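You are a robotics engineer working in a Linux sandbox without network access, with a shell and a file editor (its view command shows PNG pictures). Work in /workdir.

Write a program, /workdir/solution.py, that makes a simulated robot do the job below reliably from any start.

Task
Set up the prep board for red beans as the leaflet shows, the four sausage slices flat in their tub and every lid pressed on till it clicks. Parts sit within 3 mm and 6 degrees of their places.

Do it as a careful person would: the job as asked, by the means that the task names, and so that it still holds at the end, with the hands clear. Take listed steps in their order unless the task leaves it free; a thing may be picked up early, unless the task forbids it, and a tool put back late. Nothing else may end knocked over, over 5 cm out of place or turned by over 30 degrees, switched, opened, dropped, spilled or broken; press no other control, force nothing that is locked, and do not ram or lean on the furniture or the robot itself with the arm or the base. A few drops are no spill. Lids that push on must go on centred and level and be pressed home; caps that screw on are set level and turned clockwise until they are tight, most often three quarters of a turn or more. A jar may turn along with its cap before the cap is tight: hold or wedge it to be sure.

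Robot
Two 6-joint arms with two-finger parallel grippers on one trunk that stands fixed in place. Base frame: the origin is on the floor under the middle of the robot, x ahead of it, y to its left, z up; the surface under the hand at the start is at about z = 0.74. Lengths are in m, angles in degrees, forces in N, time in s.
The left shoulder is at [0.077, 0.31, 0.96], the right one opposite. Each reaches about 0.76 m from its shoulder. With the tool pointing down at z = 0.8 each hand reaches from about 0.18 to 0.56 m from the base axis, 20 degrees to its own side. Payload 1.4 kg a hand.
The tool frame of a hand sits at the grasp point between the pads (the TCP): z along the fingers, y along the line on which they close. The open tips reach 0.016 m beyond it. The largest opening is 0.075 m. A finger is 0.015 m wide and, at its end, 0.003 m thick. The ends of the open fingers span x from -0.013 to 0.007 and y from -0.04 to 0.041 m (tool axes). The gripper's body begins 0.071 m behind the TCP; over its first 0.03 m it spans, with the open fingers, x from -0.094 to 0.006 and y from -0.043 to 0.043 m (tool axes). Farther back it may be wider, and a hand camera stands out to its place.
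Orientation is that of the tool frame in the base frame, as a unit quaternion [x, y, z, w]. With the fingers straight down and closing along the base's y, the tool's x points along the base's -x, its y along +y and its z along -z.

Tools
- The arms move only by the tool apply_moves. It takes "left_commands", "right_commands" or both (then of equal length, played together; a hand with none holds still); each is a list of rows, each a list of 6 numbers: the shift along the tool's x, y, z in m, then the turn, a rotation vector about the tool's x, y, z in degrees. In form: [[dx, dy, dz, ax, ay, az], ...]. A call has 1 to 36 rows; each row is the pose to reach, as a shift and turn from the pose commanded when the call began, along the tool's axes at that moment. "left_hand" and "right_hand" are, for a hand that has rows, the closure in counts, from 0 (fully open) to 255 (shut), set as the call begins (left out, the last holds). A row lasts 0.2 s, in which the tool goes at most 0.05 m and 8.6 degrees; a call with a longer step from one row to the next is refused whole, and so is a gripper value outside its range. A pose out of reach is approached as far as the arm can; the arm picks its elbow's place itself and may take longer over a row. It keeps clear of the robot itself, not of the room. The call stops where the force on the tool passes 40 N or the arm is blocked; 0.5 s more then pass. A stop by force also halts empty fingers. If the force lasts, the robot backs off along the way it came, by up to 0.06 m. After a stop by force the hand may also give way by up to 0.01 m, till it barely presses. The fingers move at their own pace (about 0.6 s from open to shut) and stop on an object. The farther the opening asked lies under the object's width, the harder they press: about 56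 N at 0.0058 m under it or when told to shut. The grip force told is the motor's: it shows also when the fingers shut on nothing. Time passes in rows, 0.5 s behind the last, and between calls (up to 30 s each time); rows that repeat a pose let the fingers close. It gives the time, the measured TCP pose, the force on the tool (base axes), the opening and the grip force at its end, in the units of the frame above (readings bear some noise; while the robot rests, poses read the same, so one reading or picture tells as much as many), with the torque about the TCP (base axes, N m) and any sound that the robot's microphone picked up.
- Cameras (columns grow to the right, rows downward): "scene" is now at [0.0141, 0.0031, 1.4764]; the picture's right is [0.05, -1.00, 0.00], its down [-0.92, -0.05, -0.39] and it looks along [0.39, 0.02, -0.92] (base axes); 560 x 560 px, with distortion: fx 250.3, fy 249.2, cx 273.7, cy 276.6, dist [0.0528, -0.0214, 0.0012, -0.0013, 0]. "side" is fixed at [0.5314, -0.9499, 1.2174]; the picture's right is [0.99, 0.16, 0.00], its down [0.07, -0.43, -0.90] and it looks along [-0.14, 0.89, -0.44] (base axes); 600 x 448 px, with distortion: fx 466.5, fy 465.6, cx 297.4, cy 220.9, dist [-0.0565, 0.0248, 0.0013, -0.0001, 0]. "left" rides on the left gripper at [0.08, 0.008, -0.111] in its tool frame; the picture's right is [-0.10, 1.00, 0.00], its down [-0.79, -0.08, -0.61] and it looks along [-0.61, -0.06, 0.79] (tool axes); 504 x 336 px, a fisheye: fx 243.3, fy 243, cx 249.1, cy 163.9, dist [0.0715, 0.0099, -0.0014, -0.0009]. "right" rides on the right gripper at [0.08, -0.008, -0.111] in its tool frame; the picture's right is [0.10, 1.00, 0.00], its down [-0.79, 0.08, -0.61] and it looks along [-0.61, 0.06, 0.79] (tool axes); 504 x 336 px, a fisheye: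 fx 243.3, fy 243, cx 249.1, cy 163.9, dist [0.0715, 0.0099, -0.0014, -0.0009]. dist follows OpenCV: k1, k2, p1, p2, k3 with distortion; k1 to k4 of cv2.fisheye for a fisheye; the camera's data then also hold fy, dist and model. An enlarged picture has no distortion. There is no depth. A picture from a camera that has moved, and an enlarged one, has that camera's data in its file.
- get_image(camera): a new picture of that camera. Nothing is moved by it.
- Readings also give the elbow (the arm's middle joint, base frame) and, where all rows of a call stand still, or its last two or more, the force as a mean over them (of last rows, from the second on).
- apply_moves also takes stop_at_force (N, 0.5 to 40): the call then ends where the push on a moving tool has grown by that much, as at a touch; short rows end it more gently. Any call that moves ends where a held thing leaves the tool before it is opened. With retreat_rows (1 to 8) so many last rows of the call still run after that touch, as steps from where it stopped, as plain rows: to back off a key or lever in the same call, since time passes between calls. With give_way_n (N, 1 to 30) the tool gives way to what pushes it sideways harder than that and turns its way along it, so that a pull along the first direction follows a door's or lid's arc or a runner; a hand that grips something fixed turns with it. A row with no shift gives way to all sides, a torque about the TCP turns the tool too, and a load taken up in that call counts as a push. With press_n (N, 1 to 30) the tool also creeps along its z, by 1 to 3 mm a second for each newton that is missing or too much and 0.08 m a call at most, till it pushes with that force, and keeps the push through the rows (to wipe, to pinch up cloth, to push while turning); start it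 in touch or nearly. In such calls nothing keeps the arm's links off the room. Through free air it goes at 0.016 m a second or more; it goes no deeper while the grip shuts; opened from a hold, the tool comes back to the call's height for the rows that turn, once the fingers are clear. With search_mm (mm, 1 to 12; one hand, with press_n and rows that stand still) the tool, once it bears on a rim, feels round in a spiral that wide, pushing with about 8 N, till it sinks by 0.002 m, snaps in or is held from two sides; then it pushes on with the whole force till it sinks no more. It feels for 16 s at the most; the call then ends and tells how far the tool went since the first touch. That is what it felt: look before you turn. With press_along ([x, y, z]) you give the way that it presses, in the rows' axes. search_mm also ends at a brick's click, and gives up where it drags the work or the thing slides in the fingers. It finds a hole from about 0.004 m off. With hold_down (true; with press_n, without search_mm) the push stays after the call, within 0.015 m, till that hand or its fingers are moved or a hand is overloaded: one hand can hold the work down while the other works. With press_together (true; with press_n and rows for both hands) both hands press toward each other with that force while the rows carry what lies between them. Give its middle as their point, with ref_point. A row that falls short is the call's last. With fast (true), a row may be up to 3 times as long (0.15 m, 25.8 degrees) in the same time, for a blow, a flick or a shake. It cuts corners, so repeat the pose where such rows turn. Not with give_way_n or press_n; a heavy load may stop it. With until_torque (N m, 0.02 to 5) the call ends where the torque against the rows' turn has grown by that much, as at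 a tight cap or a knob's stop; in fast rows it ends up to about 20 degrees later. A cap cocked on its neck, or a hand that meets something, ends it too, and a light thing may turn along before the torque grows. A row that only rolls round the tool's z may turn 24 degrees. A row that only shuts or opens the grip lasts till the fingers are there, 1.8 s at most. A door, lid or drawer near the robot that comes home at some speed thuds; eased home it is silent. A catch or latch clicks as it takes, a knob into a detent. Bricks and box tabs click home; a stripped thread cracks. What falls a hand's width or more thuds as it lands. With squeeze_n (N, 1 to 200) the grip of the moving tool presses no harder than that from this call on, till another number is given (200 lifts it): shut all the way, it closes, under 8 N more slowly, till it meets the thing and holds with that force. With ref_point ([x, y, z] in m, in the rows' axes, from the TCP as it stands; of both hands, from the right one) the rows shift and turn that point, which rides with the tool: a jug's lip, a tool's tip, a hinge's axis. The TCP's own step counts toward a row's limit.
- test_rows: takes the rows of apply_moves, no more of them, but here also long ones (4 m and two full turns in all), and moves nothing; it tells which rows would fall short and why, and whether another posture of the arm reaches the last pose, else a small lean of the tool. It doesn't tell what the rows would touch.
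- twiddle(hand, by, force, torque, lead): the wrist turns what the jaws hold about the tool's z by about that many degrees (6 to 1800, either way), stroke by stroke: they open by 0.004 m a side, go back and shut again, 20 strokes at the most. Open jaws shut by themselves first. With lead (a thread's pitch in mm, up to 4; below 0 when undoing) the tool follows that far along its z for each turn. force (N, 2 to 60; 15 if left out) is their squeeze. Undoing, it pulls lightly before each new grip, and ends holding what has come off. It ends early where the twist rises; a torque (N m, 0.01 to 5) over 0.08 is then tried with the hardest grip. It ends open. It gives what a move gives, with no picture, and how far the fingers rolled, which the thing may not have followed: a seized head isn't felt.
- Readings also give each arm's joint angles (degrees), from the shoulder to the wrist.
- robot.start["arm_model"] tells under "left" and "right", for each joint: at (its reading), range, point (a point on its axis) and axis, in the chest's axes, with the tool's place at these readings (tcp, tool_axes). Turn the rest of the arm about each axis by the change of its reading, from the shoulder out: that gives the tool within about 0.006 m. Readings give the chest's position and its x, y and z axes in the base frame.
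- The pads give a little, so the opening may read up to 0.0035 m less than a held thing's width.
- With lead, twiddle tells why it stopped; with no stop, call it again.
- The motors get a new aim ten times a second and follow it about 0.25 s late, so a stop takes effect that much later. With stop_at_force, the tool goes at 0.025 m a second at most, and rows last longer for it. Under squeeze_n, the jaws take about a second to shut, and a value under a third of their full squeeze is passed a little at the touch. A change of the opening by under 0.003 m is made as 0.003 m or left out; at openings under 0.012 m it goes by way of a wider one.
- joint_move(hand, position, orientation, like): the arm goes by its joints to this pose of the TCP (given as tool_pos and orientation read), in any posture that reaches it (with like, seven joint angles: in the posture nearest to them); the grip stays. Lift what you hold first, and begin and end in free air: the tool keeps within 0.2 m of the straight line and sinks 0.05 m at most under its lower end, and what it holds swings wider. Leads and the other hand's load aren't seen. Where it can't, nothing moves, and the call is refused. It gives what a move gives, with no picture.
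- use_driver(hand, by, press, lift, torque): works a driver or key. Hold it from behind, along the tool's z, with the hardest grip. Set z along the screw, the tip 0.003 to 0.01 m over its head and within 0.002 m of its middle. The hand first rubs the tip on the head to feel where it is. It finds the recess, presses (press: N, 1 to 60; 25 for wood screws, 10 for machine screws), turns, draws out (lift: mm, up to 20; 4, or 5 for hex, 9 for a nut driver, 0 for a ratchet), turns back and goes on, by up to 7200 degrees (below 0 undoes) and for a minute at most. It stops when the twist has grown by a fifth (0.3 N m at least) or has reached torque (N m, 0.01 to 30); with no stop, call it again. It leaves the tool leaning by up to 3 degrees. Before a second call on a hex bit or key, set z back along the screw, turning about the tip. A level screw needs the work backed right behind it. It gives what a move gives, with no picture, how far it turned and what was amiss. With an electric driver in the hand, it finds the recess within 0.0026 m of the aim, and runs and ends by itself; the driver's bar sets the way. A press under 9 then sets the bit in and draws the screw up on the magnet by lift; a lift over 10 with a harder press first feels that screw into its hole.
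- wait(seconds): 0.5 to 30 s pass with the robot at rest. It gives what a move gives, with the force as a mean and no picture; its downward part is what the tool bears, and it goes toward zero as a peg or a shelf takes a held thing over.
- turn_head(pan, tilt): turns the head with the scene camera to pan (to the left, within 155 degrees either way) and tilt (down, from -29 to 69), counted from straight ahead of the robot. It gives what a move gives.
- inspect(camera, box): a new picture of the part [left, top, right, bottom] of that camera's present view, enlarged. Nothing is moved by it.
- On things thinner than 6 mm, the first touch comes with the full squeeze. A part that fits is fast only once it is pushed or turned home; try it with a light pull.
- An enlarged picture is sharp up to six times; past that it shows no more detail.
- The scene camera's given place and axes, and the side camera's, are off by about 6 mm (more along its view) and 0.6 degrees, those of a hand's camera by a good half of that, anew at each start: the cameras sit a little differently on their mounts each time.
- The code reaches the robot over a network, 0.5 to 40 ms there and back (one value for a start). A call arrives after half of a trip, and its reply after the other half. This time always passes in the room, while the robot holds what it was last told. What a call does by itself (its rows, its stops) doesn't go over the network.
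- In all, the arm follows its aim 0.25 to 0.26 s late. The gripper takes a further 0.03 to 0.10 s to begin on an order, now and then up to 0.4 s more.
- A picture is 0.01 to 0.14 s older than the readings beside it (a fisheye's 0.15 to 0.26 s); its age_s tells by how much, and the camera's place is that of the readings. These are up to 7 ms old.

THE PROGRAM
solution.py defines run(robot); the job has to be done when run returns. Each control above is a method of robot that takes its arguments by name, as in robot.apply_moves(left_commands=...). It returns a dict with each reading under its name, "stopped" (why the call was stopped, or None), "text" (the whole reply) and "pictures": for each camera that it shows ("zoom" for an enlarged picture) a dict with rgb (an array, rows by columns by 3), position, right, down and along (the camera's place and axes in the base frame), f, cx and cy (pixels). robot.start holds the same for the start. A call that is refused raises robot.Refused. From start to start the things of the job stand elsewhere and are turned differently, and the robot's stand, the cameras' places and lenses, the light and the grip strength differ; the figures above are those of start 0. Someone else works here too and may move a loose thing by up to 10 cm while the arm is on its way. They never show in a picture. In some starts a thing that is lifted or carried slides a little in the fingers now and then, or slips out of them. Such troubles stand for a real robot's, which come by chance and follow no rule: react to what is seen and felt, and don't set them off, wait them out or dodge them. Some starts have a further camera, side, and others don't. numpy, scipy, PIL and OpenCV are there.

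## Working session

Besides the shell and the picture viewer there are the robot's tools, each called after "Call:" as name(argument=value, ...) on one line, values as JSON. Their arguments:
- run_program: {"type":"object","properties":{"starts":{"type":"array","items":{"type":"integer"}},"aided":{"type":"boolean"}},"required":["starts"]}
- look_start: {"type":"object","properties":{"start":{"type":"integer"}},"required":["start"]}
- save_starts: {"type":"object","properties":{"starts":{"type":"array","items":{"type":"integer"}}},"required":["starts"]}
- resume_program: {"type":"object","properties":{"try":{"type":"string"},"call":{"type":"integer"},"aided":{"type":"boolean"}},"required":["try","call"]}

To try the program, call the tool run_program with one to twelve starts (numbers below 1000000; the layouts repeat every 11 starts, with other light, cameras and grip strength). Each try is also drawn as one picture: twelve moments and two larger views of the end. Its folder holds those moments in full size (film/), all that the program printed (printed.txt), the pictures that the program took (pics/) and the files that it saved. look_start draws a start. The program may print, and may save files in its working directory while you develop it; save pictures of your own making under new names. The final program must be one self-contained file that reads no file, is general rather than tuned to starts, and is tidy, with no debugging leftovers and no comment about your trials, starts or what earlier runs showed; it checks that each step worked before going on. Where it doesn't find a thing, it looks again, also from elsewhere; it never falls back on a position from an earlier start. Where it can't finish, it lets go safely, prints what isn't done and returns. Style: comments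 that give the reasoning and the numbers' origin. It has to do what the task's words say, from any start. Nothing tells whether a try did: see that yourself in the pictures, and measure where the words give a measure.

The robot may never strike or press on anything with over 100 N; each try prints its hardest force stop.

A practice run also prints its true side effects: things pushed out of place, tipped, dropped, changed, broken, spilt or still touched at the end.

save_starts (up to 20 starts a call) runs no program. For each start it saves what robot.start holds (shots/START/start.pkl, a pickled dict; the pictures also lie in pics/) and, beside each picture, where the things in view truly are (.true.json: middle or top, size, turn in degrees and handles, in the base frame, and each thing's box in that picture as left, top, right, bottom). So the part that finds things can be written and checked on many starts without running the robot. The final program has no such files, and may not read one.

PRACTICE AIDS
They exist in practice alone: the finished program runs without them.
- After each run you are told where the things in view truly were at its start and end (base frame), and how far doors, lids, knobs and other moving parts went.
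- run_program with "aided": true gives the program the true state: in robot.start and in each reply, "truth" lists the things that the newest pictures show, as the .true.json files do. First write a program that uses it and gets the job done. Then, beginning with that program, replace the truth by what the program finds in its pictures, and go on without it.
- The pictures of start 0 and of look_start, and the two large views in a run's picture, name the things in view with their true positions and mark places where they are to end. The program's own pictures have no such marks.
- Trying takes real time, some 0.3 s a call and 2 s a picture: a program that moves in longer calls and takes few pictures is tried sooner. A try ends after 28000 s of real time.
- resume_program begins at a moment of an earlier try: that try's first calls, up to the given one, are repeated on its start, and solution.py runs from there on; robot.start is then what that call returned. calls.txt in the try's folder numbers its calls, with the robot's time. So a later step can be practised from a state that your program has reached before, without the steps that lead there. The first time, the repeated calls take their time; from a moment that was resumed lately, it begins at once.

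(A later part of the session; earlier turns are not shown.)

Call:
run_program(starts=[77,75,71,73,64,68], aided=true)

```text
start 77: the program crashed; ended at 933 s after 521 calls; force stops 0; side effects: none; picture: runs/051_start77/film.png
truly, at the start (base frame, m): prep board middle [0.515, 0.129, 0.751], turned -91.0 degrees; celery tub middle [0.547, 0.467, 0.77], turned -88.0 degrees; pepper tub middle [0.704, 0.359, 0.77], turned -99.0 degrees; onion tub middle [0.661, 0.087, 0.77], turned 171.0 degrees; sausage tub middle [0.665, 0.484, 0.77], turned 124.0 degrees; cajun seasoning jar middle [0.539, 0.342, 0.768], turned 148.0 degrees; black pepper jar middle [0.362, 0.289, 0.768], turned -154.0 degrees; bouillon jar middle [0.407, 0.439, 0.768], turned 152.0 degrees; thyme jar middle [0.666, 0.206, 0.768], turned 4.0 degrees; thick sausage slice middle [0.356, -0.288, 0.746], turned 159.0 degrees; thick sausage slice middle [0.357, 0.043, 0.746], turned 145.0 degrees; thick sausage slice middle [0.657, -0.032, 0.746], turned -80.0 degrees; thick sausage slice middle [0.357, -0.211, 0.746], turned -132.0 degrees; tub lid middle [0.604, -0.127, 0.747], turned -92.0 degrees; tub lid middle [0.633, -0.434, 0.747], turned 105.0 degrees; tub lid middle [0.452, -0.359, 0.747], turned -108.0 degrees
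truly, at the end (base frame, m): prep board middle [0.515, 0.129, 0.751], turned -91.0 degrees; celery tub middle [0.547, 0.467, 0.77], turned -88.0 degrees; pepper tub middle [0.704, 0.359, 0.77], turned -99.0 degrees; onion tub middle [0.661, 0.087, 0.77], turned 171.0 degrees; sausage tub middle [0.554, 0.007, 0.778], turned 65.0 degrees; cajun seasoning jar middle [0.539, 0.342, 0.768], turned 148.0 degrees; black pepper jar middle [0.362, 0.289, 0.768], turned -154.0 degrees; bouillon jar middle [0.407, 0.439, 0.768], turned 152.0 degrees; thyme jar middle [0.666, 0.206, 0.768], turned 4.0 degrees; thick sausage slice middle [0.553, 0.006, 0.758], turned -119.0 degrees; thick sausage slice middle [0.552, 0.009, 0.783], turned 156.0 degrees; thick sausage slice middle [0.657, -0.032, 0.746], turned -80.0 degrees; thick sausage slice middle [0.557, 0.005, 0.771], turned -97.0 degrees; tub lid middle [0.604, -0.127, 0.747], turned -92.0 degrees; tub lid middle [0.633, -0.434, 0.747], turned 105.0 degrees; tub lid middle [0.452, -0.359, 0.747], turned -108.0 degrees
limit

start 75: the program crashed; ended at 974 s after 521 calls; force stops 0; side effects: pb slice is still touched; picture: runs/051_start75/film.png
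truly, at the start (base frame, m): prep board middle [0.514, -0.135, 0.751], turned -94.0 degrees; celery tub middle [0.582, 0.08, 0.77], turned 179.0 degrees; pepper tub middle [0.521, 0.341, 0.77], turned -35.0 degrees; onion tub middle [0.353, 0.129, 0.77], turned -142.0 degrees; sausage tub middle [0.469, 0.117, 0.77], turned 102.0 degrees; cajun seasoning jar middle [0.32, 0.236, 0.768], turned 97.0 degrees; black pepper jar middle [0.558, 0.16, 0.768], turned -146.0 degrees; bouillon jar middle [0.667, 0.222, 0.768], turned -5.0 degrees; thyme jar middle [0.508, 0.254, 0.768], turned -37.0 degrees; thick sausage slice middle [0.747, -0.425, 0.746], turned -60.0 degrees; thick sausage slice middle [0.332, -0.344, 0.746], turned 25.0 degrees; thick sausage slice middle [0.435, -0.531, 0.746], turned 90.0 degrees; thick sausage slice middle [0.358, -0.003, 0.746], turned -89.0 degrees; tub lid middle [0.611, -0.369, 0.747], turned -88.0 degrees; tub lid middle [0.497, -0.652, 0.747], turned 45.0 degrees; tub lid middle [0.608, -0.65, 0.747], turned 83.0 degrees
truly, at the end (base frame, m): prep board middle [0.514, -0.135, 0.751], turned -94.0 degrees; celery tub middle [0.582, 0.08, 0.77], turned 179.0 degrees; pepper tub middle [0.521, 0.341, 0.77], turned -35.0 degrees; onion tub middle [0.353, 0.129, 0.77], turned -142.0 degrees; sausage tub middle [0.548, -0.257, 0.778], turned 83.0 degrees; cajun seasoning jar middle [0.32, 0.236, 0.768], turned 97.0 degrees; black pepper jar middle [0.558, 0.16, 0.768], turned -146.0 degrees; bouillon jar middle [0.667, 0.222, 0.768], turned -5.0 degrees; thyme jar middle [0.508, 0.254, 0.768], turned -37.0 degrees; thick sausage slice middle [0.55, -0.253, 0.758], turned -29.0 degrees; thick sausage slice middle [0.549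, -0.256, 0.783], turned 3.0 degrees; thick sausage slice middle [0.551, -0.253, 0.77], turned 128.0 degrees; thick sausage slice middle [0.358, -0.003, 0.746], turned -89.0 degrees; tub lid middle [0.611, -0.369, 0.747], turned -88.0 degrees; tub lid middle [0.497, -0.652, 0.747], turned 45.0 degrees; tub lid middle [0.608, -0.65, 0.747], turned 83.0 degrees
limit

start 71: the program crashed; ended at 957 s after 521 calls; force stops 0; side effects: none; picture: runs/051_start71/film.png
truly, at the start (base frame, m): prep board middle [0.453, 0.022, 0.751], turned 37.0 degrees; celery tub middle [0.663, 0.318, 0.77], turned 38.0 degrees; pepper tub middle [0.561, 0.249, 0.77], turned -141.0 degrees; onion tub middle [0.538, 0.357, 0.77], turned -160.0 degrees; sausage tub middle [0.472, 0.273, 0.77], turned -167.0 degrees; cajun seasoning jar middle [0.398, 0.339, 0.768], turned 22.0 degrees; black pepper jar middle [0.446, 0.475, 0.768], turned 69.0 degrees; bouillon jar middle [0.742, 0.253, 0.768], turned 134.0 degrees; thyme jar middle [0.368, 0.256, 0.768], turned -134.0 degrees; thick sausage slice middle [0.613, -0.198, 0.746], turned 172.0 degrees; thick sausage slice middle [0.519, -0.42, 0.746], turned -109.0 degrees; thick sausage slice middle [0.51, -0.263, 0.751], turned 134.0 degrees; thick sausage slice middle [0.299, -0.291, 0.746], turned 102.0 degrees; tub lid middle [0.692, -0.366, 0.747], turned -21.0 degrees; tub lid middle [0.528, -0.546, 0.747], turned 9.0 degrees; tub lid middle [0.419, -0.481, 0.747], turned 50.0 degrees
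truly, at the end (base frame, m): prep board middle [0.453, 0.022, 0.751], turned 37.0 degrees; celery tub middle [0.663, 0.318, 0.77], turned 38.0 degrees; pepper tub middle [0.561, 0.249, 0.77], turned -141.0 degrees; onion tub middle [0.538, 0.357, 0.77], turned -160.0 degrees; sausage tub middle [0.523, 0.127, 0.778], turned -167.0 degrees; cajun seasoning jar middle [0.398, 0.339, 0.768], turned 22.0 degrees; black pepper jar middle [0.446, 0.475, 0.768], turned 69.0 degrees; bouillon jar middle [0.742, 0.253, 0.768], turned 134.0 degrees; thyme jar middle [0.368, 0.256, 0.768], turned -134.0 degrees; thick sausage slice middle [0.526, 0.125, 0.758], turned -69.0 degrees; thick sausage slice middle [0.524, 0.123, 0.771], turned 9.0 degrees; thick sausage slice middle [0.51, -0.263, 0.751], turned 134.0 degrees; thick sausage slice middle [0.299, -0.291, 0.746], turned 102.0 degrees; tub lid middle [0.692, -0.366, 0.747], turned -21.0 degrees; tub lid middle [0.528, -0.546, 0.747], turned 9.0 degrees; tub lid middle [0.419, -0.481, 0.747], turned 50.0 degrees
limit

start 73: the program crashed; ended at 670 s after 374 calls; force stops 0; side effects: none; picture: runs/051_start73/film.png
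truly, at the start (base frame, m): prep board middle [0.438, 0.044, 0.751], turned -172.0 degrees; celery tub middle [0.696, 0.233, 0.77], turned -139.0 degrees; pepper tub middle [0.4, 0.33, 0.77], turned 59.0 degrees; onion tub middle [0.563, -0.146, 0.77], turned 4.0 degrees; sausage tub middle [0.634, 0.423, 0.77], turned -8.0 degrees; cajun seasoning jar middle [0.382, 0.194, 0.768], turned 164.0 degrees; black pepper jar middle [0.615, 0.208, 0.768], turned 22.0 degrees; bouillon jar middle [0.565, 0.351, 0.768], turned 18.0 degrees; thyme jar middle [0.531, 0.21, 0.768], turned -24.0 degrees; thick sausage slice middle [0.523, -0.488, 0.746], turned 78.0 degrees; thick sausage slice middle [0.29, -0.276, 0.746], turned -121.0 degrees; thick sausage slice middle [0.442, -0.305, 0.75], turned -135.0 degrees; thick sausage slice middle [0.431, -0.125, 0.746], turned 170.0 degrees; tub lid middle [0.644, -0.267, 0.747], turned -14.0 degrees; tub lid middle [0.751, -0.373, 0.747], turned -35.0 degrees; tub lid middle [0.387, -0.481, 0.747], turned 43.0 degrees
truly, at the end (base frame, m): prep board middle [0.438, 0.044, 0.751], turned -172.0 degrees; celery tub middle [0.696, 0.233, 0.77], turned -139.0 degrees; pepper tub middle [0.4, 0.33, 0.77], turned 59.0 degrees; onion tub middle [0.563, -0.146, 0.77], turned 4.0 degrees; sausage tub middle [0.325, -0.014, 0.778], turned -68.0 degrees; cajun seasoning jar middle [0.382, 0.194, 0.768], turned 164.0 degrees; black pepper jar middle [0.615, 0.208, 0.768], turned 22.0 degrees; bouillon jar middle [0.565, 0.351, 0.768], turned 18.0 degrees; thyme jar middle [0.531, 0.21, 0.768], turned -24.0 degrees; thick sausage slice middle [0.323, -0.013, 0.758], turned 126.0 degrees; thick sausage slice middle [0.326, -0.014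, 0.771], turned -132.0 degrees; thick sausage slice middle [0.324, -0.012, 0.796], turned -85.0 degrees; thick sausage slice middle [0.325, -0.014, 0.783], turned 172.0 degrees; tub lid middle [0.644, -0.267, 0.747], turned -14.0 degrees; tub lid middle [0.751, -0.373, 0.747], turned -35.0 degrees; tub lid middle [0.387, -0.481, 0.747], turned 43.0 degrees
experiment over

start 64: the program crashed; ended at 952 s after 521 calls; force stops 0; side effects: pb slice is still touched; picture: runs/051_start64/film.png
truly, at the start (base frame, m): prep board middle [0.514, -0.135, 0.751], turned -94.0 degrees; celery tub middle [0.582, 0.08, 0.77], turned 179.0 degrees; pepper tub middle [0.521, 0.341, 0.77], turned -35.0 degrees; onion tub middle [0.353, 0.129, 0.77], turned -142.0 degrees; sausage tub middle [0.469, 0.117, 0.77], turned 102.0 degrees; cajun seasoning jar middle [0.32, 0.236, 0.768], turned 97.0 degrees; black pepper jar middle [0.558, 0.16, 0.768], turned -146.0 degrees; bouillon jar middle [0.667, 0.222, 0.768], turned -5.0 degrees; thyme jar middle [0.508, 0.254, 0.768], turned -37.0 degrees; thick sausage slice middle [0.747, -0.425, 0.746], turned -60.0 degrees; thick sausage slice middle [0.332, -0.344, 0.746], turned 25.0 degrees; thick sausage slice middle [0.435, -0.531, 0.746], turned 90.0 degrees; thick sausage slice middle [0.358, -0.003, 0.746], turned -89.0 degrees; tub lid middle [0.611, -0.369, 0.747], turned -88.0 degrees; tub lid middle [0.497, -0.652, 0.747], turned 45.0 degrees; tub lid middle [0.608, -0.65, 0.747], turned 83.0 degrees
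truly, at the end (base frame, m): prep board middle [0.514, -0.135, 0.751], turned -94.0 degrees; celery tub middle [0.582, 0.08, 0.77], turned 179.0 degrees; pepper tub middle [0.521, 0.341, 0.77], turned -35.0 degrees; onion tub middle [0.353, 0.129, 0.77], turned -142.0 degrees; sausage tub middle [0.547, -0.258, 0.778], turned 83.0 degrees; cajun seasoning jar middle [0.32, 0.236, 0.768], turned 97.0 degrees; black pepper jar middle [0.558, 0.16, 0.768], turned -146.0 degrees; bouillon jar middle [0.667, 0.222, 0.768], turned -5.0 degrees; thyme jar middle [0.508, 0.254, 0.768], turned -37.0 degrees; thick sausage slice middle [0.749, -0.425, 0.746], turned -59.0 degrees; thick sausage slice middle [0.55, -0.256, 0.771], turned 74.0 degrees; thick sausage slice middle [0.55, -0.259, 0.758], turned 129.0 degrees; thick sausage slice middle [0.358, -0.003, 0.746], turned -89.0 degrees; tub lid middle [0.611, -0.369, 0.747], turned -88.0 degrees; tub lid middle [0.497, -0.652, 0.747], turned 45.0 degrees; tub lid middle [0.608, -0.65, 0.747], turned 83.0 degrees
limit

start 68: the program crashed; ended at 1022 s after 521 calls; force stops 0; side effects: none; picture: runs/051_start68/film.png
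truly, at the start (base frame, m): prep board middle [0.431, -0.012, 0.751], turned -176.0 degrees; celery tub middle [0.343, 0.364, 0.77], turned 56.0 degrees; pepper tub middle [0.366, 0.14, 0.77], turned -16.0 degrees; onion tub middle [0.707, 0.389, 0.77], turned -75.0 degrees; sausage tub middle [0.49, 0.407, 0.77], turned -149.0 degrees; cajun seasoning jar middle [0.476, 0.198, 0.768], turned -157.0 degrees; black pepper jar middle [0.76, 0.238, 0.768], turned -154.0 degrees; bouillon jar middle [0.668, 0.069, 0.768], turned -45.0 degrees; thyme jar middle [0.639, 0.278, 0.768], turned -116.0 degrees; thick sausage slice middle [0.516, -0.517, 0.746], turned 40.0 degrees; thick sausage slice middle [0.664, -0.119, 0.746], turned 72.0 degrees; thick sausage slice middle [0.617, -0.29, 0.746], turned 154.0 degrees; thick sausage slice middle [0.304, -0.309, 0.746], turned 83.0 degrees; tub lid middle [0.563, -0.445, 0.747], turned 89.0 degrees; tub lid middle [0.735, -0.446, 0.747], turned -49.0 degrees; tub lid middle [0.393, -0.471, 0.747], turned 68.0 degrees
truly, at the end (base frame, m): prep board middle [0.431, -0.012, 0.751], turned -176.0 degrees; celery tub middle [0.343, 0.364, 0.77], turned 56.0 degrees; pepper tub middle [0.366, 0.14, 0.77], turned -16.0 degrees; onion tub middle [0.707, 0.389, 0.77], turned -75.0 degrees; sausage tub middle [0.316, -0.061, 0.778], turned 4.0 degrees; cajun seasoning jar middle [0.476, 0.198, 0.768], turned -157.0 degrees; black pepper jar middle [0.76, 0.238, 0.768], turned -154.0 degrees; bouillon jar middle [0.668, 0.069, 0.768], turned -45.0 degrees; thyme jar middle [0.639, 0.278, 0.768], turned -116.0 degrees; thick sausage slice middle [0.316, -0.066, 0.758], turned 111.0 degrees; thick sausage slice middle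 [0.664, -0.119, 0.746], turned 72.0 degrees; thick sausage slice middle [0.314, -0.067, 0.771], turned -154.0 degrees; thick sausage slice middle [0.319, -0.058, 0.783], turned 86.0 degrees; tub lid middle [0.563, -0.445, 0.747], turned 89.0 degrees; tub lid middle [0.735, -0.446, 0.747], turned -49.0 degrees; tub lid middle [0.393, -0.471, 0.747], turned 68.0 degrees
limit
```

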